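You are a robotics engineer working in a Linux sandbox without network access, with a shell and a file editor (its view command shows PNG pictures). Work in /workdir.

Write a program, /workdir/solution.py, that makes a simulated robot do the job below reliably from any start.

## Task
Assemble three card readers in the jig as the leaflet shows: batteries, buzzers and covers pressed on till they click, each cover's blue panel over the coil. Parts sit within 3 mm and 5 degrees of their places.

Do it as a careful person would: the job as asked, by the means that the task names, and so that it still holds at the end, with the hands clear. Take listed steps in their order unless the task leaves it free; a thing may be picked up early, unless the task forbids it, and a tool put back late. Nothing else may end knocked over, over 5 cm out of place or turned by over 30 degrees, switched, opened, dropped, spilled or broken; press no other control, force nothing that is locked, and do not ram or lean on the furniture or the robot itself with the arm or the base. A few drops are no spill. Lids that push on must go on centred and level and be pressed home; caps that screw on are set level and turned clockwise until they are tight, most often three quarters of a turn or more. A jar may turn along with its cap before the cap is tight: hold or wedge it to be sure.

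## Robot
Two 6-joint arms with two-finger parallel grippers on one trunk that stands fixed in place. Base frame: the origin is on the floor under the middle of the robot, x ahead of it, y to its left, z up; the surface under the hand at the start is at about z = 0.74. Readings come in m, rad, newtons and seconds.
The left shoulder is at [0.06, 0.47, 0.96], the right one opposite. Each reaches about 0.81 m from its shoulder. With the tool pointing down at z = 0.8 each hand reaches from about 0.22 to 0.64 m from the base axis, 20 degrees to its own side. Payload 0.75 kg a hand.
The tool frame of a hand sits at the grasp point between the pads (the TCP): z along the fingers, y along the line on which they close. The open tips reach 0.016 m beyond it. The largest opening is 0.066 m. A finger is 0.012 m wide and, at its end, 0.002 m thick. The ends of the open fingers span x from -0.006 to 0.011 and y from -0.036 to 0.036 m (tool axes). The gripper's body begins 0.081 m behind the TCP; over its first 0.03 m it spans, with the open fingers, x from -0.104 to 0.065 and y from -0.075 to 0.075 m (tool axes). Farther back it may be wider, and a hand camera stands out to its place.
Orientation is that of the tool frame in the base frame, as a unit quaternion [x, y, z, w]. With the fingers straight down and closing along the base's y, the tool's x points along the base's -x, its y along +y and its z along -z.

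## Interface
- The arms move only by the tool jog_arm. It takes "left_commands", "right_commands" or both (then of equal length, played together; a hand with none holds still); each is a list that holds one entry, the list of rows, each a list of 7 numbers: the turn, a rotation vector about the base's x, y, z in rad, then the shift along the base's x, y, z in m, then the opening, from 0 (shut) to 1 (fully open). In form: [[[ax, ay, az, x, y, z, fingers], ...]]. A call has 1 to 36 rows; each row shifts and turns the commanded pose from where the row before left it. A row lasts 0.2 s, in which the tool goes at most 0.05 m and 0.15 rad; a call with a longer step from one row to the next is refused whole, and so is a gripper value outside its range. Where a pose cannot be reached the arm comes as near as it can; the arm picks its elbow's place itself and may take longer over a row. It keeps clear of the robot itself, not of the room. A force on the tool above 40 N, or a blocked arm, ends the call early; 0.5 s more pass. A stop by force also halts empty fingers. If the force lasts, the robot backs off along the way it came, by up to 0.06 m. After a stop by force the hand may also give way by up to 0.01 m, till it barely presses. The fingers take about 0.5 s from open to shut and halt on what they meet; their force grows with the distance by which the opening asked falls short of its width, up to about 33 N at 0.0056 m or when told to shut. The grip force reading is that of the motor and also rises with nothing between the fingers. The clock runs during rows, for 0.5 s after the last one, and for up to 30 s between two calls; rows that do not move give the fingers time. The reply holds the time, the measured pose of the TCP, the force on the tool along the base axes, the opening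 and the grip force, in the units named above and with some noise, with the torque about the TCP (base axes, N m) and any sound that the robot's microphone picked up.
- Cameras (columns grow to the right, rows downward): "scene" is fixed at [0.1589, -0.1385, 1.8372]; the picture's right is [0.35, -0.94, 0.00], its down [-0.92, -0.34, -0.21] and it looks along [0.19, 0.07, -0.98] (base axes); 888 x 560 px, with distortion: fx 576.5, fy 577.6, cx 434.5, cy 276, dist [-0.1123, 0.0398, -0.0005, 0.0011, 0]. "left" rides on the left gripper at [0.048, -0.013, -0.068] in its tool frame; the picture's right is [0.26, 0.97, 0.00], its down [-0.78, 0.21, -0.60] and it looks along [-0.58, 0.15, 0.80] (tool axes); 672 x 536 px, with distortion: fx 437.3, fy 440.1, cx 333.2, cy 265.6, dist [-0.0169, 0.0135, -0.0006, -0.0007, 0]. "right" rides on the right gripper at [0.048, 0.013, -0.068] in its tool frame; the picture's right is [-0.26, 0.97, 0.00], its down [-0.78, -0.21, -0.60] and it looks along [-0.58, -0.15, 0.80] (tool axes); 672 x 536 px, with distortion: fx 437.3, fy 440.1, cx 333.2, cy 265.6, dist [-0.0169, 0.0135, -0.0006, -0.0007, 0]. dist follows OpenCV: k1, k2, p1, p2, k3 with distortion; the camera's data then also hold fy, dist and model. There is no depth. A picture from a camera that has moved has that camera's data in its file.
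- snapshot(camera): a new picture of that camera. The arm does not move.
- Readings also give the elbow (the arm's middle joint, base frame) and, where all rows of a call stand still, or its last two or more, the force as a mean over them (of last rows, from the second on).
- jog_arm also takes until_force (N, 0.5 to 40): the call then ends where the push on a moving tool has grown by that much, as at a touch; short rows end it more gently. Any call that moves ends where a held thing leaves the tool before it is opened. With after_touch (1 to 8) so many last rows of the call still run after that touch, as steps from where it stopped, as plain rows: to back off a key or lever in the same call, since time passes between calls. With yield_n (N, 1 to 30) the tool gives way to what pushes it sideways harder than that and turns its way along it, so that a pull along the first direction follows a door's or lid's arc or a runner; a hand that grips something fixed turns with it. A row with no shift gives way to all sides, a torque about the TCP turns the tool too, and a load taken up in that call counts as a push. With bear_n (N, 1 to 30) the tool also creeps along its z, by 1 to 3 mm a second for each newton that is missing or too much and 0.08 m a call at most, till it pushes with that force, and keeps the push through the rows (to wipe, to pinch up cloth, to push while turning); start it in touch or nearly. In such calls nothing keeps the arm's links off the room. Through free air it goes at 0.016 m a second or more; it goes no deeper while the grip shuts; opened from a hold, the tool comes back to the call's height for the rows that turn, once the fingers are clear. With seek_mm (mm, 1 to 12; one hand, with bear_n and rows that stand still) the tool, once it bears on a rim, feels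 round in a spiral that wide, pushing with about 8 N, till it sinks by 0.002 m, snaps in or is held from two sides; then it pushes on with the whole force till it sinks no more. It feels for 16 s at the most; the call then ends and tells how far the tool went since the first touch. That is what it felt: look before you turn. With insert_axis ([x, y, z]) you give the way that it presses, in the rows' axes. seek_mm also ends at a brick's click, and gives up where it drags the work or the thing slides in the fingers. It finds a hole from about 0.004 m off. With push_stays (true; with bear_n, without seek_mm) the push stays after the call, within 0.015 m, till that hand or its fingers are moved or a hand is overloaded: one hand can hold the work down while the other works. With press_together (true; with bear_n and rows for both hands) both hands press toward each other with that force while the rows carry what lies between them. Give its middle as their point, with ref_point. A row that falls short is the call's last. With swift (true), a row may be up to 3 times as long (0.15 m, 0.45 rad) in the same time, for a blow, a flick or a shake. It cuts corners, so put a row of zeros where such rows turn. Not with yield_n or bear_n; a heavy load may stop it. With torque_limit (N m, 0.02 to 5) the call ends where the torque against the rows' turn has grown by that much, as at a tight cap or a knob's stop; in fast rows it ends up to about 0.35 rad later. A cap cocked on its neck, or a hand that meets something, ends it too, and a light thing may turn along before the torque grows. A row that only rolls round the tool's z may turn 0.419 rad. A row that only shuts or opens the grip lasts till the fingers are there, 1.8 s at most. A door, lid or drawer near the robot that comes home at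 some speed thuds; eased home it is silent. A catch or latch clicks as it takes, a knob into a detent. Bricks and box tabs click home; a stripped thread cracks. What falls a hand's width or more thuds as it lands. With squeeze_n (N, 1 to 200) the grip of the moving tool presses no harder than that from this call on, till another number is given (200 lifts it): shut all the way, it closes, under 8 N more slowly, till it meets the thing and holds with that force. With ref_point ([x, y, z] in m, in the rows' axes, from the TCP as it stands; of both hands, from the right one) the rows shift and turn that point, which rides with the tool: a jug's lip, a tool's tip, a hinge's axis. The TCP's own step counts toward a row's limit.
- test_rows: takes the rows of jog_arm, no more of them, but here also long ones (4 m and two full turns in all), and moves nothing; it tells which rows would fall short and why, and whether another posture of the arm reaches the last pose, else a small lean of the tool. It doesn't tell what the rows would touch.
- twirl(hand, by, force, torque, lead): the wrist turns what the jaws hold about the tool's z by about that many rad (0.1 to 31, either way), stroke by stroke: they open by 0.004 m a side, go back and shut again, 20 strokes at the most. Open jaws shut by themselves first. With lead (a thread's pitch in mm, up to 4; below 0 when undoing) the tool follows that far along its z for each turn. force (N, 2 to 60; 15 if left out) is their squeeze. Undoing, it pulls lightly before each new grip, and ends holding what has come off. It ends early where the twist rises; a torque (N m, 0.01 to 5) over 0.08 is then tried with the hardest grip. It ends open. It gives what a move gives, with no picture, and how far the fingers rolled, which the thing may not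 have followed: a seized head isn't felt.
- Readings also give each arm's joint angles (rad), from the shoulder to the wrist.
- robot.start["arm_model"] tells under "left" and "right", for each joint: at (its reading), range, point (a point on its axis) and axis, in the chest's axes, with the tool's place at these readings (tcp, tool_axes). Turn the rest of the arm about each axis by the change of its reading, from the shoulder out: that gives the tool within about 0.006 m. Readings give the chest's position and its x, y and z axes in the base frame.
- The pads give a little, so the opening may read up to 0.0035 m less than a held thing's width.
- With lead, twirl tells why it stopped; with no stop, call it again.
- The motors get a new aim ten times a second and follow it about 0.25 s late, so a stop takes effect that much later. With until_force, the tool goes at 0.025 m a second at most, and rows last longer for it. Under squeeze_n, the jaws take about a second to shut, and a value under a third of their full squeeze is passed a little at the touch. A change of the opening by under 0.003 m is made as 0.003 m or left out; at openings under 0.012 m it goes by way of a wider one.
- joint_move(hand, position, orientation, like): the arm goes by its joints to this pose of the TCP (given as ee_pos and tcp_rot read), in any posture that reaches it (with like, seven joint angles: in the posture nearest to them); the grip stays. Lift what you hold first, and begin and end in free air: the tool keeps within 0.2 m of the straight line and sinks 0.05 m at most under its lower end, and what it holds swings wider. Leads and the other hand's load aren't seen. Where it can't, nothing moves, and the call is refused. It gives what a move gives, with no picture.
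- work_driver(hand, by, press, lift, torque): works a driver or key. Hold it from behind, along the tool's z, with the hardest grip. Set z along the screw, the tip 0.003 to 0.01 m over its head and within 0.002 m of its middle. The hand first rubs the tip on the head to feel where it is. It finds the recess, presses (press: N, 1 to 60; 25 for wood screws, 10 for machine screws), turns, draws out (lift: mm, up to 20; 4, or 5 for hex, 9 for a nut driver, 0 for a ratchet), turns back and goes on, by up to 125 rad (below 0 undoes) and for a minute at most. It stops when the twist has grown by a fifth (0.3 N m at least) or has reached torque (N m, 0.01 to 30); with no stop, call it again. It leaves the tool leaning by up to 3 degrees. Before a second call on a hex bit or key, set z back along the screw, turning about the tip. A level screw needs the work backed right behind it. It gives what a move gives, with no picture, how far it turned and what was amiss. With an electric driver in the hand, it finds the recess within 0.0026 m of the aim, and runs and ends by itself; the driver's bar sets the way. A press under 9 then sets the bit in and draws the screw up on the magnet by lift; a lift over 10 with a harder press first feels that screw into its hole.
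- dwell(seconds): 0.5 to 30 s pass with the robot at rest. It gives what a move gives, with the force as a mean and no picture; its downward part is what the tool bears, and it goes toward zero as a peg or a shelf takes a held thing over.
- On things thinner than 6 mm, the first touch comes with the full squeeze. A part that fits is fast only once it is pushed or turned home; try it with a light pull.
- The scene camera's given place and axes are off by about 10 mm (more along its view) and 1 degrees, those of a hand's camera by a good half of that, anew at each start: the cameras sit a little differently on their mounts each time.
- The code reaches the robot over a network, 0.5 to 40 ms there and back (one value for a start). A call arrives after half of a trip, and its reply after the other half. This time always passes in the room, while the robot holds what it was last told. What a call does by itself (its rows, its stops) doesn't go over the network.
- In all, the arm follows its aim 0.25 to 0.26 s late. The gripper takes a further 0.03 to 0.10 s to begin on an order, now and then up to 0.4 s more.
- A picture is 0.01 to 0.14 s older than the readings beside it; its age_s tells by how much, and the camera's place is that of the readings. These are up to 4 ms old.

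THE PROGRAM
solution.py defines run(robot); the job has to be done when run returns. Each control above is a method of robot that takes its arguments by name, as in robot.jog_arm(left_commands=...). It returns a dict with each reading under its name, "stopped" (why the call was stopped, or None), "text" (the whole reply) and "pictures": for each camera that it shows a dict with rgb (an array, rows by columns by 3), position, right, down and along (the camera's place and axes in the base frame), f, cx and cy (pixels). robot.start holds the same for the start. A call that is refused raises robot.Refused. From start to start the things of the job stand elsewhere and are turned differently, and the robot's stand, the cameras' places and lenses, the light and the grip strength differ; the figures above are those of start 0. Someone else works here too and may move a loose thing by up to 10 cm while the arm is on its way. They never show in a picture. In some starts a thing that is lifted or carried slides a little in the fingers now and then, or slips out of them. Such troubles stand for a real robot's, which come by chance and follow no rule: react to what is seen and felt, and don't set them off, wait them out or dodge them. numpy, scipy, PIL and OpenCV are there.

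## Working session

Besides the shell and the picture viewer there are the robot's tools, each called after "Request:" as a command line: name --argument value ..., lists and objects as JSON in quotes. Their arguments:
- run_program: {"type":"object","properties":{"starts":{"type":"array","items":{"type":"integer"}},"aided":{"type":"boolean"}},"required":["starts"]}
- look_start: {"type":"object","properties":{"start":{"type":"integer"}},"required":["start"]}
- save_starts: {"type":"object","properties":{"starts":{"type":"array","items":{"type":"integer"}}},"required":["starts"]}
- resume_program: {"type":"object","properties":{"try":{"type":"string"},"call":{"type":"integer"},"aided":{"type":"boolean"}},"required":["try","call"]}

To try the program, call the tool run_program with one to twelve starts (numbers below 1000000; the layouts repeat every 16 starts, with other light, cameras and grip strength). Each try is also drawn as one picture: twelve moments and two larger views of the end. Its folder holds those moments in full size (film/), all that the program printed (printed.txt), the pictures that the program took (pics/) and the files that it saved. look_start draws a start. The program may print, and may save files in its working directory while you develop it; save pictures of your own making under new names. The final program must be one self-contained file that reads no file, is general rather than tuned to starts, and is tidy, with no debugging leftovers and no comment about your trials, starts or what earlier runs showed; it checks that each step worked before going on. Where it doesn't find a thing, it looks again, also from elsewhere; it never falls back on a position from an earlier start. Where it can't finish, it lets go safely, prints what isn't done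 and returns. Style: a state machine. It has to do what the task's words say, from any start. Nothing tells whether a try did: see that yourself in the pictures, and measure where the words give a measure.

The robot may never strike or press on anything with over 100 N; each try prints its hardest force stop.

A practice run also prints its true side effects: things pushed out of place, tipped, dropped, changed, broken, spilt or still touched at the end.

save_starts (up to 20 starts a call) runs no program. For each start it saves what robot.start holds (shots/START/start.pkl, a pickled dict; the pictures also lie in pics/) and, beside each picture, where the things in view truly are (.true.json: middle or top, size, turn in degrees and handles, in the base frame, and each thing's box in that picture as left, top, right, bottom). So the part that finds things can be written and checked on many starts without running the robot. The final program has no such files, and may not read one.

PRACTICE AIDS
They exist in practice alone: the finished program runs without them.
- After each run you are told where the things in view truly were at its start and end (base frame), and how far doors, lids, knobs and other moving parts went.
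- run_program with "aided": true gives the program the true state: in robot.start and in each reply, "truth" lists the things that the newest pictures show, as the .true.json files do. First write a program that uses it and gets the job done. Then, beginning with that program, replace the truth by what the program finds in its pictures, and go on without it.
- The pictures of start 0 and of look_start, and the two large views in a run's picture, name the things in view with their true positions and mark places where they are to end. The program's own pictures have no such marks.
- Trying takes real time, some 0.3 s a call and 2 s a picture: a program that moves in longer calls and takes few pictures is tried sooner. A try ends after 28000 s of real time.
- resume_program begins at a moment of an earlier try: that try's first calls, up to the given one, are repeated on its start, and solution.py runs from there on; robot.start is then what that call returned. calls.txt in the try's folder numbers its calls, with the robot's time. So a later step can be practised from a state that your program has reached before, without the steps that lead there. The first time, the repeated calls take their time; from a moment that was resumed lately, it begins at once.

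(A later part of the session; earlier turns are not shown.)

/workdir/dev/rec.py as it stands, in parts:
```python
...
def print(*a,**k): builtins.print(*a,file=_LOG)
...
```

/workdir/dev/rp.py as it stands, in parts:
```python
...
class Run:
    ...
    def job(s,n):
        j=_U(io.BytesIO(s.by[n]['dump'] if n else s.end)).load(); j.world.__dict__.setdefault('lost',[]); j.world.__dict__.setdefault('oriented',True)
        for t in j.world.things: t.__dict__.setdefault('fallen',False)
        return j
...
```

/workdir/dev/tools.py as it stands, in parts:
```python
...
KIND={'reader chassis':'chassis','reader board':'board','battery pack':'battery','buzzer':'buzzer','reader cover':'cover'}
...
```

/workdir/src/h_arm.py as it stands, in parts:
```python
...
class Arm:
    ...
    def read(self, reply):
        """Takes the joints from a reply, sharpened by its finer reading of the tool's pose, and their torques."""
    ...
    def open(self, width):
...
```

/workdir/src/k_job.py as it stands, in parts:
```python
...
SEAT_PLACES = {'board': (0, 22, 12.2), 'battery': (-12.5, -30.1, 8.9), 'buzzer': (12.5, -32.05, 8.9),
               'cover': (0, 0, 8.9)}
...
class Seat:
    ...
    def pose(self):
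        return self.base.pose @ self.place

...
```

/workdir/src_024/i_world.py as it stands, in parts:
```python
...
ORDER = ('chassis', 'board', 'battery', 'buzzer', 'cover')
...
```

```bash
cd /workdir; cat dev/rp.py; cat dev/rec.py
```

```text
exec(open('/workdir/dev/tools.py').read())
import io
_G=globals()
def mmdeg(e): return np.asarray(e)*([1e3]*3+[1/DEG]*3)
_CELLS=np.dstack(np.meshgrid(*(np.arange(a,b,MAP_CELL) for a,b in zip(AREA_LOW,AREA_HIGH))))
class _U(pickle.Unpickler):
    def persistent_load(s,p):
        k,v=p
        return {'cls':lambda:_G[v],'shape':lambda:SHAPES[v],'robot':lambda:None,'planner':lambda:None,'cells':lambda:_CELLS,'unseen':lambda:np.ones(_CELLS.shape[:2])}[k]()
class Run:
    def __init__(s,name):
        s.dir=glob.glob(f'/workdir/runs/{name}')[0]; d=pickle.load(open(s.dir+'/log.pkl','rb')); s.log=d['log']; s.start=d['start']; s.end=d['end']
        s.by={e['n']:e for e in s.log}; s.snaps=[e['n'] for e in s.log if e['kind']=='snapshot']
        s.files=sorted([f for f in glob.glob(s.dir+'/pics/*.png') if int(os.path.basename(f).split('_')[0])>0],key=lambda f:int(os.path.basename(f).split('_')[0]))[-len(s.snaps):]
    def job(s,n):
        j=_U(io.BytesIO(s.by[n]['dump'] if n else s.end)).load(); j.world.__dict__.setdefault('lost',[]); j.world.__dict__.setdefault('oriented',True)
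        for t in j.world.things: t.__dict__.setdefault('fallen',False)
        return j
    def pic(s,n):
        e=s.by[n]; h=e['args']['camera']; p=dict(e['reply']['pictures'][h]); p['rgb']=cv2.imread(s.files[s.snaps.index(n)])[:,:,::-1].copy(); return h,p
    def sight(s,n):
        j=s.job(n); h,p=s.pic(n); w=j.world; arm=w.arms[h=='right']; S=Sight(w,arm,p); S.job=j; return S
def overlay(S,things=None,f=1,poses=None,crop=None,flip=False):
    items=[]
    for k,th in enumerate(things or S.world.things):
        if S.shows(th):
            P=S.in_camera(th.pose) if poses is None else poses[k]
            o=Outline(S.view,[(th.shape,P)]+S.scene(th),0); px=S.view.pixels(carry(P,o.points))
            if len(px)==0: continue
            fo,no,w=o.match(S.view,P,3); ok=(np.abs(((fo-px)*no).sum(1))<1.2)&(w>0.1)
            items+=[(px[ok],(0,255,0)),(px[~ok],(0,0,255))]
    return draw(S.view,items,f,crop,flip)
def truth_at(R,n):
    for k in range(n,0,-1):
        t=R.by[k]['reply'].get('truth')
        if t: return t
    return R.start.get('truth',[])
def errs(j,T):
    out=[]
    for th in j.world.things:
        tt=[t for t in T if KIND.get(t['name'])==th.kind]
        if not tt or isinstance(th.parent,Arm): continue
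        d=[norm(np.array(t['centre'][:2])-th.pose[:2,3]) for t in tt]; t=tt[np.argmin(d)]
        if min(d)>0.03: continue
        sd=np.sqrt(np.diag(th.belief.doubt(th.links(frame(th.pose[:3,3])))))
        out.append('%s %+.0f,%+.0f,%+.1f (%.1f,%.1f)'%(th.kind[:4],*(th.pose[:2,3]-t['centre'][:2])*1e3,(th.pose[2,3]-t['foot_top_z'][0])*1e3,sd[0]*1e3,sd[1]*1e3))
    return out
def readq(r,h):
    K=KS[h]; joints=np.array(r[f'{h}_joint angles'])[JOINT_SLOTS]*JOINT_SIGNS[h]; told=toolpose(r,h); w=np.repeat([6.0,0.5],3)
    J=K.jacobian(joints)*w[:,None]; e=pose_error(K.tool(joints),told)*w
    return joints+np.linalg.solve(J.T@J+np.eye(6),J.T@e)
def motions(R):
    cmd={}; last={}; out=[]
    for e in R.log:
        a=e['args']
        if e['kind']=='joint_move':
            h=a['hand']; cmd[h]=frame(a['position'],Rotation.from_quat(a['orientation']).as_matrix()); last[h]=(KS[h].solve(cmd[h]),readq(e['reply'],h))
        elif e['kind']=='jog_arm':
            h='left' if 'left_commands' in a else 'right'; rows=np.array(a[h+'_commands'][0]); path=[]
            if h not in cmd: continue
            for r in rows: cmd[h]=frame(cmd[h][:3,3]+r[3:6],spin(r[:3])@cmd[h][:3,:3]); path.append(KS[h].solve(cmd[h]))
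            q=readq(e['reply'],h); out.append(dict(n=e['n'],h=h,state=e['state'],rows=len(rows),path=np.array(path),aim=path[-1],q=q,aim0=last[h][0],q0=last[h][1],t=e['reply']['t'],grip=rows[-1,6])); last[h]=(path[-1],q)
    return out


# ======== dev recorder (not part of the final file)
import pickle, io, time, traceback, builtins
_G=globals()
_LOG=io.StringIO()
def print(*a,**k): builtins.print(*a,file=_LOG)
np.set_printoptions(precision=1,suppress=True,linewidth=220,floatmode='fixed')
def mmdeg(e): return np.asarray(e)*([1e3]*3+[1/DEG]*3)
class _P(pickle.Pickler):
    def persistent_id(s,o):
        if isinstance(o,type) and _G.get(o.__name__) is o and o.__name__ not in ('Rotation',): return ('cls',o.__name__)
        if isinstance(o,Shape):
            for k,v in SHAPES.items():
                if v is o: return ('shape',k)
        if isinstance(o,Rec): return ('robot',0)
        if isinstance(o,Planner): return ('planner',0)
        if isinstance(o,np.ndarray) and o.ndim==3 and o.shape[2]==2 and o.size>20000: return ('cells',0)
        if isinstance(o,tuple) and len(o)==2 and isinstance(o[0],np.ndarray) and o[0].dtype==bool: return ('planner',0)
        if isinstance(o,np.ndarray) and o.ndim==2 and o.size>20000 and o.dtype==float and o.shape[0]!=o.shape[1]: return ('unseen',0)
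def _dump(o):
    b=io.BytesIO(); _P(b).dump(o); return b.getvalue()
class Rec:
    def __init__(s,r): s._r=r; s.start=r.start; s._log=[]; s._n=0; s._t=0; s._job=None; s._truth=None; s._state=''
    def __getattr__(s,name):
        f=getattr(s._r,name)
        if name=='Refused' or not callable(f): return f
        def call(**k):
            dump=_dump(s._job) if name=='snapshot' else None
            rep=f(**k); s._n+=1; s._t=rep.get('t',s._t); s._truth=rep.get('truth',s._truth)
            r={a:b for a,b in rep.items() if a not in('pictures','arm_model')}
            r['pictures']={c:{a:b for a,b in p.items() if a!='rgb'} for c,p in (rep.get('pictures') or {}).items()}
            s._log.append(dict(n=s._n,kind=name,args=k,reply=r,dump=dump,state=s._state))
            odd=[l for l in rep['text'].splitlines() if not l.startswith(('t:','left_','right_','chest','truth','taken')) and 'joints allow' not in l and not l.startswith('stops so far')]
            if odd or rep.get('stopped'): print('    #%d'%s._n,rep.get('stopped'),odd)
            return rep
        return call
_R=[None]
def _wrap(cls,name,after=None,before=None):
    f=getattr(cls,name)
    def g(self,*a,**k):
        c=before(self,*a,**k) if before else None
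        r=f(self,*a,**k)
        if after: after(self,r,c,*a,**k)
        return r
    g.__name__=name; setattr(cls,name,g)
def _nm(t): return '%s(%.0f,%.0f)'%(t.kind[:4],*(t.pose[:2,3]*1e3))
def _st(name):
    def b(self):
        R=_R[0]; R._state=name; m=self.move; x=''
        if name=='approach': x='%s %s pitch %.0f -> %s cost %.1f'%(m.arm.name,_nm(m.part),np.degrees(np.arcsin(-m.grasp.held[2,0])),('nest %d'%m.seat.nest) if m.seat else 'spot %s'%(m.spot[:2,3]*1e3),m.cost)+(' turn %.0f rest %.0f'%(tilt_of(m.turn)/DEG,tilt_of(m.rest)/DEG) if tilt_of(m.turn)+tilt_of(m.rest)>0.1 else '')
        if name!='choose': print('[#%d %.0fs cpu%.0f] %s %s'%(R._n,R._t,time.process_time(),name.upper(),x),flush=True)
    _wrap(Job,name,before=b)
for _n in STATES_DEV:
    if hasattr(Job,_n): _st(_n)
_wrap(Arm,'lower',before=lambda s,*a,**k:_R[0]._n,after=lambda s,r,c,g,p,*a,**k:print('    lower %d h%.1f'%(_R[0]._n-c,r*1e3),mmdeg(s.error(g,p))))
_wrap(Arm,'line',after=lambda s,r,c,*a,**k:k.get("rest")==0 or print("    line",mmdeg(s.error(shifted(a[-1],-s.miss),TIP))))
def _lean(s,r,c,j,p,f):
    seat=_R[0]._job.move.seat
    if not seat: return print('    drag',carry(s.pose,p)*1e3,np.array(_R[0]._log[-1]['reply'][s.name+'_force']))
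    print('    lean %.0f'%abs(f[2]),(carry(inv(seat.pose)@s.pose,p)*1e3-(0 if s.held else np.array(PRESS_POINTS[seat.kind]))),np.array(_R[0]._log[-1]['reply'][s.name+'_force']),'b%.0f'%s.borne,f[:2]@seat.pose[:2,:2])
_wrap(Arm,'lean',after=_lean)
_wrap(Seat,'takes',after=lambda s,r,c,p:print('    offset',mmdeg(six_of(inv(s.like(p))@p))))
_wrap(Arm,'open',after=lambda s,r,c,w:print('    open %.1f -> %.1f'%(w*1e3,s.width*1e3)) if w==0 or abs(w-s.width)>0.001 else None)
def _acc(s,r,c,t,fit):
    s.__dict__.setdefault('_notes',[]).append('%s q%.2f s%.0f'%(t.kind[:4],fit.quality,fit.surprise))
    if isinstance(t.parent,Arm): print('    held #%d q%.2f n%d s%.0f'%(_R[0]._n,fit.quality,fit.count,fit.surprise),mmdeg(six_of(inv(c)@t.value)))
_wrap(Sight,'accept',before=lambda s,t,f:t.value.copy(),after=_acc)
_wrap(Sight,'measure',after=lambda s,r,c,t,*a,**k:None if r else print('    unseen #%d'%_R[0]._n,_nm(t)))
_wrap(Sight,'review',after=lambda s,r,c,*a,**k:print('    look #%d %s:'%(_R[0]._n,s.arm.name[0]),', '.join(s.__dict__.get('_notes',[]))))
_wrap(Sight,'examine',before=lambda s,*a:len(s.world.things),after=lambda s,r,c,*a:print('    new',_nm(s.world.things[c]),s._notes[-1],'z%.0f t%.0f'%(1e3*(s.world.things[c].pose[2,3]-TABLE_Z),tilt_of(s.world.things[c].pose)/DEG),'FALLEN' if a[2] is FALLEN else '') if len(s.world.things)>c else None)
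_wrap(Sight,'check_top',before=lambda s,t:t.pose[:3,2].copy(),after=lambda s,r,c,t:print('    FLIPPED',_nm(t),'t%.0f'%(tilt_of(t.pose)/DEG)) if c@t.pose[:3,2]<0 else None)
_wrap(World,'forget',before=lambda s,t:print('    forget',_nm(t)))
def run(robot):
    R=_R[0]=Rec(robot)
    try:
        if RESUME:
            import base64,zlib
            cells=np.dstack(np.meshgrid(*(np.arange(a,b,MAP_CELL) for a,b in zip(AREA_LOW,AREA_HIGH))))
            class U(pickle.Unpickler):
                def persistent_load(s,p):
                    k,v=p
                    return {'cls':lambda:_G[v],'shape':lambda:SHAPES[v],'robot':lambda:R,'planner':lambda:None,'cells':lambda:cells,'unseen':lambda:np.full(cells.shape[:2],0.1)}[k]()
            j=R._job=U(io.BytesIO(zlib.decompress(base64.b64decode(RESUME[0])))).load(); R._n=RESUME[1]
            if '_upgrade' in _G: _upgrade(j)
            j.planner=Planner(j.world); j.take_bearings=getattr(j,RESUME[2])
        else: R._job=Job(R)
        R._job.run()
    except BaseException:
        print(traceback.format_exc())
    print('END t=%.0f calls=%d cpu=%.0f'%(R._t,R._n,time.process_time()))
    text=_LOG.getvalue(); open('log.txt','w').write(text)
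    builtins.print('\n'.join([l[:110] for l in text.splitlines() if l[0] not in ' ['][-8:]))
    pickle.dump(dict(log=R._log,start={k:v for k,v in robot.start.items()},end=_dump(R._job)),open('log.pkl','wb'))
```

```bash
cd /workdir; cat src/d_view.py src/e_kin.py src/f_find.py
```

```text
# ------------------------------------------------------------------ vision

CONTRAST = np.array([[0.33, 0.34, 0.33], [0.9, 0.0, -0.9], [-0.6, 1.2, -0.6]], np.float32)


class View:
    """A picture with its lens. `pose` is the camera's frame (right, down, along) in the base frame."""

    def __init__(self, picture):
        self.rgb = np.ascontiguousarray(picture['rgb'])
        self.size = np.array(self.rgb.shape[1::-1])
        self.focal = np.array([picture['f'], picture.get('fy', picture['f'])])
        self.centre = np.array([picture['cx'], picture['cy']])
        self.dist = np.array(picture.get('dist', np.zeros(5)), float)
        axes = np.array([picture['right'], picture['down'], picture['along']]).T
        self.given = frame(picture['position'], Rotation.from_matrix(axes).as_matrix())
        self.pose = self.given
        smooth = cv2.GaussianBlur(self.rgb.astype(np.float32), (0, 0), 0.7)
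        self.tones = smooth @ CONTRAST.T * np.float32(130 / max(np.percentile(smooth[::4, ::4].mean(2), 70), 40))

    def pixels(self, points):
        """Pixels of points given in the camera's frame."""
        flat = np.clip(points[..., :2] / np.maximum(points[..., 2:], 1e-4), -1.3, 1.3)
        x, y = flat[..., 0], flat[..., 1]
        k1, k2, p1, p2, k3 = self.dist
        r2 = x * x + y * y
        gain = 1 + r2 * (k1 + r2 * (k2 + r2 * k3))
        bent = np.stack([x * gain + 2 * p1 * x * y + p2 * (r2 + 2 * x * x),
                         y * gain + p1 * (r2 + 2 * y * y) + 2 * p2 * x * y], -1)
        return bent * self.focal + self.centre

    def rays(self, pixels):
        """Rays of unit depth through pixels, in the camera's frame."""
        lens = np.array([[self.focal[0], 0, self.centre[0]], [0, self.focal[1], self.centre[1]], [0, 0, 1]])
        flat = cv2.undistortPoints(np.array(pixels, float).reshape(-1, 1, 2), lens, self.dist)[:, 0]
        return np.c_[flat, np.ones(len(flat))]

    def inside(self, pixels, border=0):
        return ((pixels >= border) & (pixels <= self.size - 1 - border)).all(-1)

    def on_plane(self, pixels, z):
        rays = self.rays(pixels) @ self.pose[:3, :3].T
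        return self.pose[:3, 3] + rays * ((z - self.pose[2, 3]) / np.minimum(rays[:, 2], -1e-3))[:, None]


def first_hits(scene, rays):
    """Casts camera rays into a scene: a list of (shape, its pose in the camera's frame)."""
    depth, paint = np.full(len(rays), np.inf), np.zeros(len(rays), int)
    normal, owner = np.zeros((len(rays), 3)), np.full(len(rays), -1)
    for number, (shape, pose) in enumerate(scene):
        d, p, n = shape.cast(inv(pose)[:3, 3], rays @ pose[:3, :3])
        closer = d < depth
        depth[closer], paint[closer], owner[closer] = d[closer], p[closer], number
        normal[closer] = n[closer] @ pose[:3, :3].T
    return depth, paint, normal, owner


class Outline:
    """Points on the visible edges of one shape of a scene, with the change of tone expected across each."""

    def __init__(self, view, scene, number, pitch=6.0, margin=5.0):
        shape, pose = scene[number]
        eye = inv(pose)[:3, 3]
        distance = max(norm(np.clip(eye, shape.low, shape.high) - eye), 0.05)
        edge, fraction = shape.outline(eye, pitch * distance / view.focal[0])
        points, tangents = shape.along(edge, fraction)
        seen = carry(pose, points)
        keep = (seen[:, 2] > 0.015) & view.inside(view.pixels(seen), 4)
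        edge, fraction, points, tangents, seen = (a[keep] for a in (edge, fraction, points, tangents, seen))
        across = np.c_[self.normals(view, pose, points, tangents) / view.focal, np.zeros(len(points))]
        rays = seen / seen[:, 2:]
        hits = first_hits(scene, np.vstack([rays - 0.6 * across, rays + 0.6 * across]))
        depth, paint, normal, owner = (a.reshape(2, len(points), *a.shape[1:]) for a in hits)
        up = view.pose[2, :3]
        normal[owner < 0] = up
        tone = PAINT_RGB[paint] * (0.74 + 0.26 * (normal @ up))[..., None]
        with np.errstate(invalid='ignore'):
            drop = np.nan_to_num(depth - depth.min(0), posinf=1.0)
        tone *= np.where(drop > 0.002, 0.88, 1.0)[..., None]
        change = (tone[1] - tone[0]) @ CONTRAST.T
        slack = 0.0006 + 0.006 * seen[:, 2]
        keep = (depth.min(0) > seen[:, 2] - 2 * slack) & (norm(change) > 8)
        keep &= ((owner == number) & (np.abs(depth - seen[:, 2]) < 2 * slack)).any(0)
        others = [item for k, item in enumerate(scene) if k != number]
        if others and margin:
            for offset in ((1, 0), (-1, 0), (0, 1), (0, -1)):
                near = first_hits(others, rays[keep] + np.r_[margin * np.array(offset) / view.focal, 0])[0]
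                keep[keep] = near > seen[keep, 2] - 0.004
        self.edge, self.fraction = edge[keep], fraction[keep]
        self.points, self.tangents, self.change = points[keep], tangents[keep], change[keep]
        self.open_air = (owner < 0).any(0)[keep]

    @staticmethod
    def normals(view, pose, points, tangents):
        way = unit(view.pixels(carry(pose, points + 1e-4 * tangents)) - view.pixels(carry(pose, points)))
        return np.c_[way[:, 1], -way[:, 0]]

    def responses(self, view, pose, reach):
        """How well the picture shows each edge at whole pixel offsets across it."""
        pixels = view.pixels(carry(pose, self.points))
        normals = self.normals(view, pose, self.points, self.tangents)
        offsets = np.arange(-reach - 2, reach + 3)
        grid = pixels[:, None] + offsets[:, None] * normals[:, None]
        sideways = np.c_[-normals[:, 1], normals[:, 0]][:, None]
        profile = sum(cv2.remap(view.tones, (grid + k * sideways).astype(np.float32), None, cv2.INTER_LINEAR,
                                borderMode=cv2.BORDER_REPLICATE) for k in (-1.5, 0, 1.5)) / 3
        slope = (profile[:, 2:] - profile[:, :-2]) / 2
        agreement = (slope * unit(self.change)[:, None]).sum(-1)
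        response = np.maximum(agreement, 0) * np.sqrt(np.maximum(agreement, 0) / (norm(slope) + 1e-6))
        return pixels, normals, response

    def match(self, view, pose, reach):
        """The nearest fitting edge of the picture for each point: pixels, normals and weights."""
        if len(self.points) == 0:
            return np.zeros((0, 2)), np.zeros((0, 2)), np.zeros(0)
        pixels, normals, response = self.responses(view, pose, reach)
        before, here, after = response[:, :-2], response[:, 1:-1], response[:, 2:]
        offsets = np.arange(-reach, reach + 1)
        expected = np.clip(0.22 * norm(self.change), 4, 25)[:, None]
        merit = np.minimum(here / expected, 1 + 0.15 * here / expected) * ((here >= before) & (here > after))
        best = (merit * np.exp(-0.5 * (offsets / (0.8 * reach)) ** 2)).argmax(1)
        rows = np.arange(len(best))
        a, b, c = before[rows, best], here[rows, best], after[rows, best]
        offset = offsets[best] + np.clip(0.5 * (a - c) / np.minimum(a - 2 * b + c, -1e-6), -0.5, 0.5)
        weight = np.clip((b - 1.5) / 8, 0, 1) * np.clip(merit[rows, best] * 2 - 0.3, 0, 1)
        return pixels + offset[:, None] * normals, normals, weight


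def edge_terms(view, pose, points, found, normals):
    """Distances in pixels from projected points to their edges, and their rates for a step in the shape's frame."""
    seen = carry(pose, points)
    miss = ((view.pixels(seen) - found) * normals).sum(1)
    pull = normals * view.focal / seen[:, 2:]
    pull = np.c_[pull, -(pull * seen[:, :2]).sum(1) / seen[:, 2]] @ pose[:3, :3]
    return miss, np.c_[pull, np.cross(points, pull)]



# -------------------------------------------------------------- kinematics

UPPER_ARM = np.array([0.0596, 0.0, 0.3])
FOREARM, HAND_LENGTH = 0.3, 0.1997
UPPER_LENGTH, UPPER_BEND = norm(UPPER_ARM), np.arctan2(UPPER_ARM[0], UPPER_ARM[2])
JOINT_SLOTS = [0, 1, 3, 4, 5, 6]
JOINT_SIGNS = {'left': np.array([-1, 1, 1, -1, 1, -1]), 'right': np.ones(6)}
JOINT_LOW = np.array([-3.0, -1.75, 0.44, -2.9, 0.3, -2.98])
JOINT_HIGH = np.array([3.0, 1.195, 2.7, 2.9, 2.13, 2.98])
AIM_LOW = np.array([-3.04, -1.79, 0.28, -2.94, 0.15, -3.04])
AIM_HIGH = np.array([3.04, 1.218, 2.76, 2.96, 2.19, 3.04])


class Kinematics:
    """One arm: waist, shoulder, elbow and a spherical wrist."""

    def __init__(self, shoulder):
        self.shoulder = np.array(shoulder, float)

    def links(self, joints):
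        """The tool's pose, and a point on and the direction of each joint's axis."""
        waist = rot_z(joints[0])
        upper, fore = waist @ rot_y(joints[1]), waist @ rot_y(joints[1] + joints[2])
        hand = fore @ rot_z(joints[3]) @ rot_y(joints[4])
        elbow = self.shoulder + upper @ UPPER_ARM
        wrist = elbow + FOREARM * fore[:, 2]
        tool = frame(wrist + HAND_LENGTH * hand[:, 2], hand @ rot_z(joints[5]))
        points = np.array([self.shoulder, self.shoulder, elbow, wrist, wrist, wrist])
        return tool, points, np.array([UP, waist[:, 1], waist[:, 1], fore[:, 2], hand[:, 1], hand[:, 2]])

    def tool(self, joints):
        return self.links(joints)[0]

    def jacobian(self, joints, point=None):
        """Velocity of a point that rides with the tool, and the tool's spin, per joint; base axes."""
        tool, points, axes = self.links(joints)
        return np.vstack([np.cross(axes, (tool[:3, 3] if point is None else point) - points).T, axes.T])

    def solve(self, poses):
        """The joints for one pose of the tool or many, elbow up; out of reach, the elbow is straight."""
        reach = poses[..., :3, 3] - HAND_LENGTH * poses[..., :3, 2] - self.shoulder
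        waist = np.arctan2(reach[..., 1], reach[..., 0])
        cosine = (norm(reach) ** 2 - UPPER_LENGTH ** 2 - FOREARM ** 2) / (2 * UPPER_LENGTH * FOREARM)
        bend = np.arccos(np.clip(cosine, -1, 1))
        lean = np.arctan2(norm(reach[..., :2]), reach[..., 2])
        lean = lean - np.arctan2(FOREARM * np.sin(bend), UPPER_LENGTH + FOREARM * np.cos(bend))
        around, down = waist[..., None], (lean + bend)[..., None]
        outward = np.cos(around) * poses[..., 0, :3] + np.sin(around) * poses[..., 1, :3]
        y = np.cos(around) * poses[..., 1, :3] - np.sin(around) * poses[..., 0, :3]
        x = np.cos(down) * outward - np.sin(down) * poses[..., 2, :3]
        z = np.sin(down) * outward + np.cos(down) * poses[..., 2, :3]
        return np.stack([waist, lean - UPPER_BEND, bend + UPPER_BEND, np.arctan2(y[..., 2], x[..., 2]),
                         np.arccos(np.clip(z[..., 2], -1, 1)), np.arctan2(z[..., 1], -z[..., 0])], -1)


def hand_down(yaw=0.0, pitch=0.0, roll=0.0):
    """Fingers down and the camera toward -x; leaned so that they point toward +x by `pitch`, then rolled and turned."""
    return rot_z(yaw) @ rot_x(roll) @ rot_y(np.pi - pitch)


# Lightness, redness and blueness as log ratios to the bench's colour: means, then spreads.
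COLOURS = {
    'table': ((-0.08, 0.0, 0.0), (0.25, 0.045, 0.05)),
    'grey': ((-0.12, -0.14, 0.19), (0.28, 0.04, 0.045)),
    'white': ((0.38, -0.12, 0.145), (0.14, 0.04, 0.04)),
    'navy': ((-0.44, -0.34, 0.53), (0.25, 0.08, 0.09)),
    'blue': ((-0.26, -0.48, 0.53), (0.26, 0.08, 0.08)),
    'sky': ((0.08, -0.54, 0.36), (0.26, 0.1, 0.07)),
    'yellow': ((0.1, 0.02, -0.7), (0.35, 0.08, 0.3)),
    'green': ((0.2, -0.17, -0.04), (0.2, 0.05, 0.07)),
    'black': ((-0.93, -0.1, 0.13), (0.28, 0.06, 0.09)),
}
LOOKS_LIKE = {'grey': ['grey'], 'shade': ['grey'], 'white': ['white', 'grey'], 'gold': ['yellow', 'table'],
              'navy': ['navy', 'blue'], 'blue': ['blue', 'navy'], 'sky': ['sky'], 'yellow': ['yellow'],
              'green': ['green'], 'pale': ['green'], 'black': ['black']}
KEY_PAINT = {'jig': 'blue', 'chassis': 'grey', 'board': 'green', 'battery': 'sky', 'buzzer': 'black', 'cover': 'white'}
CELL = {'jig': 4 * MM, 'chassis': 2 * MM, 'board': 1.5 * MM, 'battery': MM, 'buzzer': MM, 'cover': 2 * MM}
SEARCH_YAWS = {'jig': np.arange(-110, -69, 4) * DEG, 'battery': np.arange(0, 180, 12) * DEG, 'buzzer': [0.0],
               **dict.fromkeys(('chassis', 'board', 'cover'), np.arange(0, 360, 10) * DEG)}


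def colour_features(rgb):
    logs = np.log(cv2.GaussianBlur(rgb.astype(np.float32), (0, 0), 1.1) + 6)
    return np.dstack([logs[..., 1], logs[..., 0] - logs[..., 1], logs[..., 2] - logs[..., 1]])


def first_bench_colour(view):
    """The bench's colour under any colour cast: of what shows on its plane, it is most, and warmer than the rest."""
    plane = np.stack(np.meshgrid(np.linspace(0.25, 0.6, 50), np.linspace(-0.5, 0.5, 100), TABLE_Z), -1).reshape(-1, 3)
    pixels = view.pixels(carry(inv(view.pose), plane))
    columns, rows = np.round(pixels[view.inside(pixels)]).astype(int).T
    samples = colour_features(view.rgb)[rows, columns]
    samples = samples[samples[:, 0] > np.percentile(samples[:, 0], 80) - 0.5]
    order = np.argsort(samples[:, 1] - samples[:, 2])
    return np.median(samples[order[int(0.55 * len(order)):int(0.85 * len(order)) + 1]], 0)


def bench_colour(features, known):
    """The bench's colour in this picture if enough of it shows, else the known one."""
    samples = features[::3, ::3].reshape(-1, 3)
    wood = samples[(np.abs(samples - known) < [0.6, 0.07, 0.08]).all(1)]
    if len(wood) < 0.12 * len(samples):
        return known
    return np.r_[np.percentile(wood[:, 0], 60), np.median(wood[:, 1:], 0)]


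def colour_chances(features, bench):
    """For each colour class a map of how likely each pixel belongs to it."""
    relative = features - bench.astype(np.float32)
    odds = {}
    for name, (mean, spread) in COLOURS.items():
        square = cv2.transform(((relative - np.float32(mean)) / np.float32(spread)) ** 2, np.ones((1, 3), np.float32))
        odds[name] = (1 + square / 8) ** -5.5 / np.float32(np.prod(spread))
    total = sum(odds.values()) + np.float32(0.3)
    return {name: value / total for name, value in odds.items()}


def fill_shape(image, shape, pose, to_pixels, values=None):
    """Paints the solids of a shape into an image, from the lowest up."""
    points = carry(pose, np.vstack(shape.corners))
    bounds = np.cumsum([0] + [len(c) for c in shape.corners])
    pixels = np.round(np.clip(to_pixels(points), -3000, 3000) * 8).astype(np.int32)
    for k in np.argsort(np.maximum.reduceat(points[:, 2], bounds[:-1]), kind='stable'):
        hull = cv2.convexHull(pixels[bounds[k]:bounds[k + 1]])
        cv2.fillConvexPoly(image, hull, 1 if values is None else int(values[k]), 8, 3)
    return image


class Plan:
    """A picture's colour classes, laid out on a level plane."""

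    def __init__(self, view, low, high, z, cell):
        self.view, self.low, self.z, self.cell = view, np.array(low), z, cell
        xs, ys = (np.arange(a, b, cell) for a, b in zip(low, high))
        points = carry(inv(view.pose), np.dstack([*np.meshgrid(xs, ys), np.full((len(ys), len(xs)), z)]))
        self.grid = view.pixels(points).astype(np.float32)
        self.shown = (self.lay(view.clear, 0) > 0.9) & (points[..., 2] > 0.02)
        self.maps = {}

    def lay(self, image, outside):
        return cv2.remap(image, self.grid, None, cv2.INTER_LINEAR, borderValue=outside)

    def chance(self, classes):
        """+1 where the picture shows one of these classes, -1 where it shows another, 0 where it is hidden."""
        key = tuple(classes)
        if key not in self.maps:
            chance = sum(self.view.chances[name] * weight for name, weight in zip(classes, (1, 0.7)))
            self.maps[key] = (2 * self.lay(chance, 0) - 1) * self.shown
        return self.maps[key]

    def stencil(self, shape, pose, ground):
        """The parts of a shape's picture on this plane, centred on its origin: pairs of a chance map and a mask."""
        eye, edge = self.view.pose[:3, 3], max(2, round(0.005 / self.cell))

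        def to_cells(points):
            flat = eye + (points - eye) * ((self.z - eye[2]) / np.minimum(points[:, 2:] - eye[2], -0.01))
            return (flat[:, :2] - pose[:2, 3]) / self.cell

        half = int(min(np.abs(to_cells(carry(pose, np.vstack(shape.corners)))).max(), 70)) + edge + 2
        image = np.zeros((2 * half + 1,) * 2, np.uint8)
        fill_shape(image, shape, pose, lambda points: to_cells(points) + half, shape.paints + 1)
        body = (image > 0).astype(np.uint8)
        ring = cv2.dilate(body, np.ones((2 * edge + 1,) * 2, np.uint8)) > body
        groups = {}
        for name, classes in LOOKS_LIKE.items():
            groups[tuple(classes)] = groups.get(tuple(classes), False) | (image == PAINT_INDEX[name] + 1)
        return [(self.chance(classes), mask) for classes, mask in groups.items() if mask.any()] + [(ground, ring)], half

    def scores(self, shape, pose, ground, box):
        """How well the shape, turned as in `pose`, fits with its origin on each cell of a box of the plane."""
        parts, half = self.stencil(shape, pose, ground)
        total, weights = 0, 0
        for chance, mask in parts:
            padded = np.pad(chance, half)[box[1]:box[3] + 2 * half, box[0]:box[2] + 2 * half]
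            weight = mask.sum() ** 0.6
            total = total + weight / mask.sum() * cv2.matchTemplate(padded, mask.astype(np.float32), cv2.TM_CCORR)
            weights += weight
        return total / weights


def candidates(view, kind, low, high, rest, grounds, least):
    """Poses in an area, best first, at which the picture's colours fit a part that lies as `rest` says.

    It lies on one of these colours or, with none given, on any but its own."""
    shape, cell = SEARCH_SHAPES[kind], CELL[kind]
    top = shape.heights(rest)
    size = np.sort(shape.high - shape.low)
    plan = Plan(view, np.array(low) - size[2] / 2, np.array(high) + size[2] / 2, (top.min() + 2 * top.max()) / 3, cell)
    width = int(0.7 * size[1] / cell) | 1
    own = plan.chance(LOOKS_LIKE[KEY_PAINT[kind]])
    dense, ground = cv2.blur(np.maximum(own, 0), (width, width)), plan.chance(grounds) if grounds else -own
    count, _, boxes, centres = cv2.connectedComponentsWithStats((dense > 0.15).astype(np.uint8))
    found = []
    for (x, y, w, h, _), centre in zip(boxes[1:], centres[1:]):
        box = [max(x - width, 0), max(y - width, 0), min(x + w + width, dense.shape[1]),
               min(y + h + width, dense.shape[0])]
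        turned = [frame(np.r_[plan.low + centre * cell, 0], rot_z(yaw)) @ rest for yaw in SEARCH_YAWS[kind]]
        scores = np.array([plan.scores(shape, pose, ground, box) for pose in turned])
        for _ in range(3):
            k, row, column = np.unravel_index(scores.argmax(), scores.shape)
            if scores[k, row, column] < least:
                break
            place = plan.low + (np.array([column, row]) + box[:2]) * cell
            if np.all((place > low) & (place < high)):
                found.append((-scores[k, row, column], frame(np.r_[place, rest[2, 3]], turned[k][:3, :3])))
            scores[:, max(row - width, 0):row + width + 1, max(column - width, 0):column + width + 1] = -1
    return [pose for _, pose in sorted(found, key=lambda item: item[0])]
```

```bash
cd /workdir; cat src/g_fit.py
```

```text
EDGE_NOISE = 1.2
SHAPE_ERROR = spread_of(0.15, 0.15)
RANDOM = np.random.default_rng(0)


class Fit:
    """A shape's pose in the camera's frame, fitted to a picture's edges under a prior about `expected`."""

    def __init__(self, view, shape, others, start, expected, prior, reaches, open_air=False):
        pose, outline, stiffness = start, None, np.linalg.inv(prior)
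        for number, reach in enumerate(reaches):
            if number % 2 == 0:
                outline = Outline(view, [(shape, pose)] + others, 0)
            found, normals, weight = outline.match(view, pose, reach)
            counted = outline.open_air if open_air else np.ones(len(weight), bool)
            for _ in range(4):
                miss, rates = edge_terms(view, pose, outline.points, found, normals)
                trust = counted * weight / (1 + (miss / (0.3 * reach)) ** 2) ** 1.5 / EDGE_NOISE ** 2
                self.information, away = rates.T @ (rates * trust[:, None]), six_of(inv(expected) @ pose)
                self.pull = self.information @ away - rates.T @ (trust * miss)
                pose = pose @ step(np.linalg.solve(self.information + stiffness, self.pull) - away)
        self.pose, self.count = pose, counted.sum()
        self.surprise = away @ stiffness @ away
        tolerance = np.maximum(EDGE_NOISE, 0.3 * MM * view.focal[0] / carry(pose, outline.points)[:, 2])
        plain = counted * np.minimum(norm(outline.change) / 40, 1)
        self.quality = plain[(np.abs(miss) < tolerance) & (weight > 0.1)].sum() / max(plain.sum(), 1)
        self.merit = self.quality * min(1, self.count / 25) - 0.003 * self.surprise


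def likely_starts(view, outline, pose, prior, rates, spread):
    """Searches the prior by sampling for poses at which the outline meets many edges."""
    reach = int(min(3.5 * spread + 4, 110))
    response = outline.responses(view, pose, reach)[2]
    response = np.minimum(response / np.clip(0.22 * norm(outline.change), 4, 25)[:, None], 1).astype(np.float32)
    root, rows = np.linalg.cholesky(prior), np.arange(len(rates))
    samples, moves = 1.3 * RANDOM.normal(size=(2500, 6)), rates @ root
    for scale in (0.4, 0.2, 0.1, 0.05):
        width = max(1, min(round(0.6 * scale * spread), 8))
        soft = cv2.blur(cv2.dilate(response, np.ones((1, 2 * width + 1), np.uint8)), (2 * width + 1, 1))
        columns = np.clip(np.round(samples @ moves.T).astype(int) + reach + 1, 0, 2 * reach + 2)
        scores = soft[rows, columns].mean(1) - 0.003 * (samples ** 2).sum(1)
        elite = samples[np.argsort(-scores)[:40]]
        samples = np.vstack([elite, np.repeat(elite, 25, 0) + scale * RANDOM.normal(size=(1000, 6))])
    distinct = []
    for sample in elite:
        if all(np.abs(moves @ (sample - other)).mean() > 3 for other in distinct):
            distinct.append(sample)
    return [pose @ step(root @ sample) for sample in distinct[:2]]


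def fit_shape(view, shape, others, expected, prior):
    """The best fit of a shape near its expected pose, or None if too little of it shows."""
    outline = Outline(view, [(shape, expected)] + others, 0, pitch=9 if shape.radius > 0.03 else 5)
    if len(outline.points) < 8:
        return None
    pixels, normals, _ = outline.responses(view, expected, 0)
    rates = edge_terms(view, expected, outline.points, pixels, normals)[1]
    spread = np.sqrt(np.percentile(((rates @ prior) * rates).sum(1), 80))
    fits = [Fit(view, shape, others, expected, expected, prior, (np.clip(round(2 * spread), 4, 9), 4, 3))]
    if spread > 2 or fits[0].quality < 0.55:
        reaches = (10, 6, 4, 3, 3) if spread > 8 else (5, 4, 3)
        fits += [Fit(view, shape, others, start, expected, prior, reaches)
                 for start in likely_starts(view, outline, expected, prior, rates, max(spread, 2))]
    return max(fits, key=lambda fit: fit.merit)


def colour_check(view, shape, others, pose):
    """The share of a shape that should show in a picture, and how well the colours there agree with it."""
    corners = carry(pose, np.vstack(shape.corners))
    flat = np.clip(corners[:, :2] / np.maximum(corners[:, 2:], 0.02), -1.3, 1.3)
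    grid = np.meshgrid(*np.linspace(flat.min(0), flat.max(0), 24).T)
    rays = np.c_[grid[0].ravel(), grid[1].ravel(), np.ones(24 * 24)]
    depth, paint = first_hits([(shape, pose)], rays)[:2]
    pixels = view.pixels(rays)
    shown = (depth < first_hits(others, rays)[0]) & view.inside(pixels, 2)
    if shown.sum() < 4:
        return 0.0, 0.0
    columns, rows = np.round(pixels[shown]).astype(int).T
    agreement, worst = np.zeros(len(rows)), 1.0
    for name, classes in LOOKS_LIKE.items():
        painted = paint[shown] == PAINT_INDEX[name]
        agreement += painted * sum(view.chances[c][rows, columns] for c in classes)
        if painted.mean() > 0.15:
            worst = min(worst, agreement[painted].mean())
    return shown.sum() / np.isfinite(depth).sum(), min(agreement.mean(), worst + 0.35)


def fit_fingers(view, shape, given):
    """The tool's pose in the camera's frame, from the dark outline of the open fingers."""
    light = cv2.GaussianBlur(view.rgb.max(2).astype(np.float32), (0, 0), 1.5)
    dark = np.clip((0.5 * np.percentile(light, 70) - light) / 15, -1, 1)[:400:4, ::4]

    def cover(pose):
        mask = fill_shape(np.zeros(dark.shape, np.uint8), shape, pose, lambda points: view.pixels(points) / 4)
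        return dark[mask > 0].sum()

    pose = given
    for stride, counts in ((5 * MM, (3, 3, 6)), (2 * MM, (2, 2, 3))):
        shifts = np.stack(np.meshgrid(*(np.arange(-n, n + 1) for n in counts)), -1).reshape(-1, 3) * stride
        pose = max((shifted(pose, shift) for shift in shifts), key=cover)
    pose = Fit(view, shape, [], pose, pose, np.diag(spread_of(8, 0.05) ** 2), (20, 12, 8, 6), open_air=True).pose
    return Fit(view, shape, [], pose, given, np.diag(spread_of(10, 0.5) ** 2), (6, 4, 3, 3), open_air=True)


# ------------------------------------------------------------------ belief

def variance(spread):
    """A covariance from six standard deviations, or the covariance that is given."""
    return np.diag(spread ** 2) if spread.ndim == 1 else spread


class Belief:
    """A Kalman filter over the joints' offsets, the cameras' mounts and the poses of all things."""

    def __init__(self):
        self.members, self.covariance = [], np.zeros((0, 0))

    def slot(self, member):
        return 6 * self.members.index(member) + np.arange(6)

    def reset(self, member, spread):
        if member not in self.members:
            self.members.append(member)
            self.covariance = np.pad(self.covariance, (0, 6))
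        slot = self.slot(member)
        self.covariance[slot] = self.covariance[:, slot] = 0
        self.loosen(member, spread)

    def loosen(self, member, spread):
        slot = self.slot(member)
        self.covariance[np.ix_(slot, slot)] += variance(spread)

    def forget(self, member):
        slot = self.slot(member)
        self.covariance = np.delete(np.delete(self.covariance, slot, 0), slot, 1)
        self.members.remove(member)

    def matrix(self, rates):
        matrix = np.zeros((6, len(self.covariance)))
        for member, block in rates:
            matrix[:, self.slot(member)] += block
        return matrix

    def doubt(self, rates):
        matrix = self.matrix(rates)
        return matrix @ self.covariance @ matrix.T

    def fuse(self, rates, information, pull, floor=SHAPE_ERROR):
        """Takes in a measurement of a pose that depends on the members by `rates`."""
        soften = np.linalg.inv(np.eye(6) + information * floor ** 2)
        information, pull, matrix = soften @ information, soften @ pull, self.matrix(rates)
        link = self.covariance @ matrix.T
        gain = link @ np.linalg.inv(np.eye(6) + information @ matrix @ link)
        self.covariance -= gain @ information @ link.T
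        self.covariance = (self.covariance + self.covariance.T) / 2
        for member, change in zip(self.members, (gain @ pull).reshape(-1, 6)):
            member.value = member.value + change if member.value.ndim == 1 else member.value @ step(change)


class Body:
    """A frame whose pose in its parent's frame the belief keeps up to date."""

    def __init__(self, belief, pose, spread, parent=None):
        self.belief = belief
        self.put(pose, spread, parent)

    def put(self, pose, spread, parent=None):
        self.parent, self.value = parent, pose if parent is None else inv(parent.pose) @ pose
        self.belief.reset(self, spread)

    @property
    def pose(self):
        return self.value if self.parent is None else self.parent.pose @ self.value

    def links(self, pose):
        """How a frame that rides with this one steps, for a step of each member that carries it."""
        own = [(self, adjoint(inv(pose) @ self.pose))]
        return own if self.parent is None else own + self.parent.links(pose)


class Thing(Body):
    """The jig or a part. Its parent is the arm that holds it or the thing that it sits in, if any."""

    def __init__(self, belief, kind, pose, spread):
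        super().__init__(belief, pose, spread)
        self.kind, self.failures, self.fallen = kind, 0, False

    @property
    def tumbled(self):
        return self.pose[2, 2] < np.cos(45 * DEG)

    @property
    def shape(self):
        return (TUMBLED_SHAPES if self.kind in SMALL and self.tumbled else SHAPES)[self.kind]

    @property
    def middle(self):
        return carry(self.pose, self.shape.middle)

    @property
    def doubt(self):
        slot = self.belief.slot(self)[:2]
        return np.sqrt(self.belief.covariance[slot, slot].max())

    @property
    def level(self):
        return tilt_of(self.pose) < 8 * DEG

    @property
    def loose(self):
        return self.parent is None and self.kind not in ('jig', 'leaflet')
```

```bash
cd /workdir; export OMP_NUM_THREADS=1 OPENBLAS_NUM_THREADS=1; cat > dev/chk.py <<'EOF'
exec(open('/workdir/dev/rp.py').read())
# last true place of every part in the nests, relative to its chassis
for d in sorted(glob.glob('/workdir/runs/'+sys.argv[1])):
    R=Run(os.path.basename(d)); j=R.job(0); nests=[s.pose[:2,3] for s in j.seats[:3]]
    last={}
    for e in R.log:
        T=e['reply'].get('truth') or []
        for t in T:
            k=KIND.get(t['name'])
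            if k not in ORDER: continue
            for i,n in enumerate(nests):
                c=np.array(t['centre'])
                if abs(c[1]-n[1])<0.04 and abs(c[0]-n[0])<0.06 and 0.76<c[2]<0.7795: last[k,i]=t
    out=[]
    for k in ORDER[1:]:
        w=[]
        for i in range(3):
            if (k,i) not in last or ('chassis',i) not in last: w.append('--'); continue
            t,c=last[k,i],last['chassis',i]; dd=(np.array(t['centre'])-c['centre'])*1e3
            p=SEAT_PLACES[k]; w.append('%.1f/%.1f'%(np.hypot(dd[0]-p[1],dd[1]+p[0]),dd[2])+('!t%s'%t['tilt'] if t.get('tilt') else ''))
        out.append(k[:3]+' '+' '.join(w))
    print(os.path.basename(d),' | '.join(out))
EOF
python3 dev/chk.py '026*'; for d in runs/026*; do echo "$(basename $d): $(grep -c PRESS $d/log.txt) presses, $(grep -c APPROACH $d/log.txt) approaches, $(grep -c 'INSERT' $d/log.txt) inserts"; grep -v -E '^[ \[]' $d/log.txt | cut -c1-100 | head -n -2; done
```

```text
026_start151 boa 1.0/8.0 0.0/8.0 0.0/8.0 | bat 0.5/8.0 0.5/8.0 0.5/8.0 | buz 0.5/7.0 0.5/7.0 0.5/7.0 | cov 0.0/11.0 0.0/11.0 0.0/11.0
026_start159 boa 1.0/8.0 0.0/8.0 1.0/8.0 | bat 0.5/8.0 0.5/8.0 0.5/8.0 | buz 0.5/7.0 0.5/7.0 0.5/7.0 | cov 0.0/11.0 0.0/11.0 0.0/11.0
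026_start160 boa 1.4/8.0 1.0/8.0 1.0/8.0 | bat 0.5/8.0 0.5/8.0 0.5/8.0 | buz 0.5/7.0 0.5/7.0 0.5/7.0 | cov 0.0/11.0 0.0/11.0 0.0/11.0
026_start161 boa 1.0/8.0 0.0/8.0 1.4/8.0 | bat 0.5/8.0 0.5/8.0 0.5/8.0 | buz 0.5/7.0 0.5/8.0 0.5/7.0 | cov 0.0/11.0 0.0/11.0 0.0/11.0
026_start162 boa 1.0/8.0 0.0/8.0 0.0/8.0 | bat 0.5/8.0 0.5/8.0 0.5/8.0 | buz 0.5/7.0 0.5/7.0 0.5/7.0 | cov 0.0/11.0 0.0/11.0 0.0/11.0
026_start163 boa 1.0/8.0 1.0/8.0 1.0/8.0 | bat 0.5/8.0 0.5/8.0 0.5/8.0 | buz 0.5/7.0 0.5/7.0 0.5/7.0 | cov 0.0/11.0 0.0/11.0 0.0/11.0
026_start164 boa 0.0/8.0 0.0/8.0 1.0/8.0 | bat 0.5/8.0 0.5/8.0 0.5/8.0 | buz 0.5/7.0 0.5/7.0 0.5/7.0 | cov 0.0/11.0 0.0/11.0 0.0/11.0
026_start165 boa 1.0/8.0 0.0/8.0 1.0/8.0 | bat 0.5/8.0 0.5/8.0 0.5/8.0 | buz 0.5/7.0 0.5/7.0 0.5/7.0 | cov 0.0/11.0 0.0/11.0 0.0/11.0
026_start166 boa 0.0/8.0 1.4/8.0 1.4/8.0 | bat 0.5/8.0 0.5/8.0 0.5/8.0 | buz 0.5/7.0 0.5/7.0 0.5/7.0 | cov 0.0/11.0 0.0/11.0 0.0/11.0
026_start167 boa 0.0/8.0 1.0/8.0 0.0/8.0 | bat 0.5/8.0 0.5/8.0 0.5/8.0 | buz 0.5/7.0 0.5/7.0 0.5/7.0 | cov 0.0/11.0 0.0/11.0 0.0/11.0
026_start168 boa 0.0/8.0 0.0/8.0 1.0/8.0 | bat 0.5/8.0 0.5/8.0 0.5/8.0 | buz 0.5/7.0 0.5/7.0 0.5/7.0 | cov 0.0/11.0 0.0/11.0 0.0/11.0
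026_start169 boa 1.0/8.0 1.4/8.0 1.0/8.0 | bat 0.5/8.0 0.5/8.0 0.5/8.0 | buz 0.5/7.0 0.5/7.0 0.5/7.0 | cov 0.0/11.0 0.0/11.0 0.0/11.0
026_start151: 3 presses, 19 approaches, 15 inserts
026_start159: 3 presses, 20 approaches, 15 inserts
bring: the left arm was stopped: stopped in row 21 (left hand): the held thing left the tool; the co
026_start160: 3 presses, 19 approaches, 15 inserts
026_start161: 3 presses, 20 approaches, 15 inserts
026_start162: 3 presses, 19 approaches, 15 inserts
026_start163: 4 presses, 18 approaches, 15 inserts
026_start164: 4 presses, 21 approaches, 15 inserts
grip: the left arm was stopped: stopped in row 6 (left hand): the held thing left the tool; the comm
026_start165: 3 presses, 18 approaches, 15 inserts
026_start166: 3 presses, 18 approaches, 15 inserts
026_start167: 3 presses, 19 approaches, 15 inserts
026_start168: 3 presses, 17 approaches, 15 inserts
026_start169: 3 presses, 19 approaches, 15 inserts
```

```bash
cd /workdir; export OMP_NUM_THREADS=1 OPENBLAS_NUM_THREADS=1; cat dev/slips.py; cat dev/sab.py; ./pl 026_start161 | grep -A14 'buzz.*nest 1' | cut -c1-150 | head -5; ./pl 026_start161 | grep -E 'snap|offset|INSPECT' | sed -n 13,50p | cut -c1-100
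```

```text
exec(open('/workdir/dev/tools.py').read())
import re
tot=0
for d in sorted(glob.glob('/workdir/runs/0[12][0-9]_*')):
    if not os.path.exists(d+'/log.txt'): continue
    t=open(d+'/log.txt').read(); L=t.splitlines(); tot+=1; kind=None; out=[]
    for i,l in enumerate(L):
        m=re.search(r'APPROACH (\w+) (\w{4})\(',l)
        if m: kind=m.group(2)
        if re.match(r'\w+: .*(held thing left|left the fingers|turned in the fingers)',l):
            nxt=[x.strip()[:60] for x in L[i:i+30] if 'FALLEN' in x][:1]
            out.append((l.split(':')[0],kind,re.findall(r'row \d+|left the fingers|turned',l)[:1],nxt))
    if out: print(os.path.basename(d),'OK' if 'All three' in t else 'FAIL',out)
print(tot)
# ======== dev: drops a part now and then while it is brought (test of the recovery)
_SAB=dict(rng=None,kinds=[],count=0)
_jog=Arm.jog
def _sabjog(self,rows,rest=0):
    R=_R[0]
    if _SAB['rng'] is None: _SAB['rng']=np.random.default_rng(int(abs(R.start['left_ee_pos'][0]*1e4)+R.start['pictures']['left']['rgb'].sum())%100000)
    g=_SAB['rng']
    if 'plan' not in _SAB: _SAB['plan']=[k for k,p in zip(ORDER,(0.3,0.4,0.8,0.8,0.7)) if g.random()<p]; print('PLAN',_SAB['plan'])
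    if R._state=='bring' and self.held and len(rows)>3 and self.held.kind in _SAB['plan'] and self.held.kind not in _SAB['kinds'] and g.random()<0.55:
        _SAB['count']+=1; _SAB['kinds'].append(self.held.kind)
        k=int(min(len(rows)-1,len(rows)*(0.35+0.75*g.random()))); k0=max(0,k-33)
        if k0: _jog(self,rows[:k0])
        wide=min(1.0,(self.width+0.008)/WIDEST)
        cmd=[[*map(float,r),0.0] for r in rows[k0:k]]+[[*map(float,r),wide] for r in (rows+[np.zeros(6)]*2)[k:k+2]]
        self.order(self.robot.jog_arm,**{f'{self.name}_commands':[cmd]}); _jog(self,[],3); self.in_step=False
        raise Trouble('SABOTAGE %s row %d/%d'%(self.held.kind,k,len(rows)))
    _jog(self,rows,rest)
Arm.jog=_sabjog
[#579 664s] APPROACH right buzz(579,-338) pitch -25 -> nest 1 cost 1.0
 look #582 r: buzz q0.98 s1
[#582 674s] GRIP 
 line [0.5 -0.1 0.9 0.1 -0.1 -0.1]
 lower 1 h-0.1 [1.1 0.2 0.1 0.2 -0.3 -0.0]
 #412 None ['heard: snap']
[#415 490s] INSPECT 
 offset [-0.1 0.0 0.6 -0.0 -0.1 -0.1]
 #450 None ['heard: snap']
[#453 534s] INSPECT 
 offset [-0.1 0.3 0.3 0.8 4.0 -0.5]
 #493 None ['heard: snap']
[#496 580s] INSPECT 
 offset [0.0 -0.3 0.4 0.9 0.1 0.5]
 #533 None ['heard: snap']
[#536 622s] INSPECT 
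 offset [-0.0 -0.1 -0.4 -0.2 0.4 0.0]
 #575 None ['heard: snap']
[#578 664s] INSPECT 
 offset [-0.1 0.4 -0.8 0.1 1.0 -0.0]
 #611 None ['heard: snap']
[#614 706s] INSPECT 
 offset [-0.3 -0.3 0.6 0.2 -0.0 0.0]
[#659 757s] INSPECT 
 offset [-0.1 0.2 1.0 0.2 0.1 -0.3]
 #672 None ['heard: snap']
[#675 774s] INSPECT 
 offset [0.2 -0.1 0.0 0.2 -0.2 -0.1]
[#761 869s] INSPECT 
 offset [0.9 1.4 1.5 0.1 0.3 -0.4]
 #778 None ['heard: snap']
[#781 887s] INSPECT 
 offset [0.7 0.9 0.6 0.0 0.2 -0.1]
[#854 969s] INSPECT 
 offset [0.4 0.7 1.5 0.4 0.3 -0.1]
 #872 None ['heard: snap']
[#875 990s] INSPECT 
 offset [0.3 0.6 0.0 0.4 0.2 -0.2]
```

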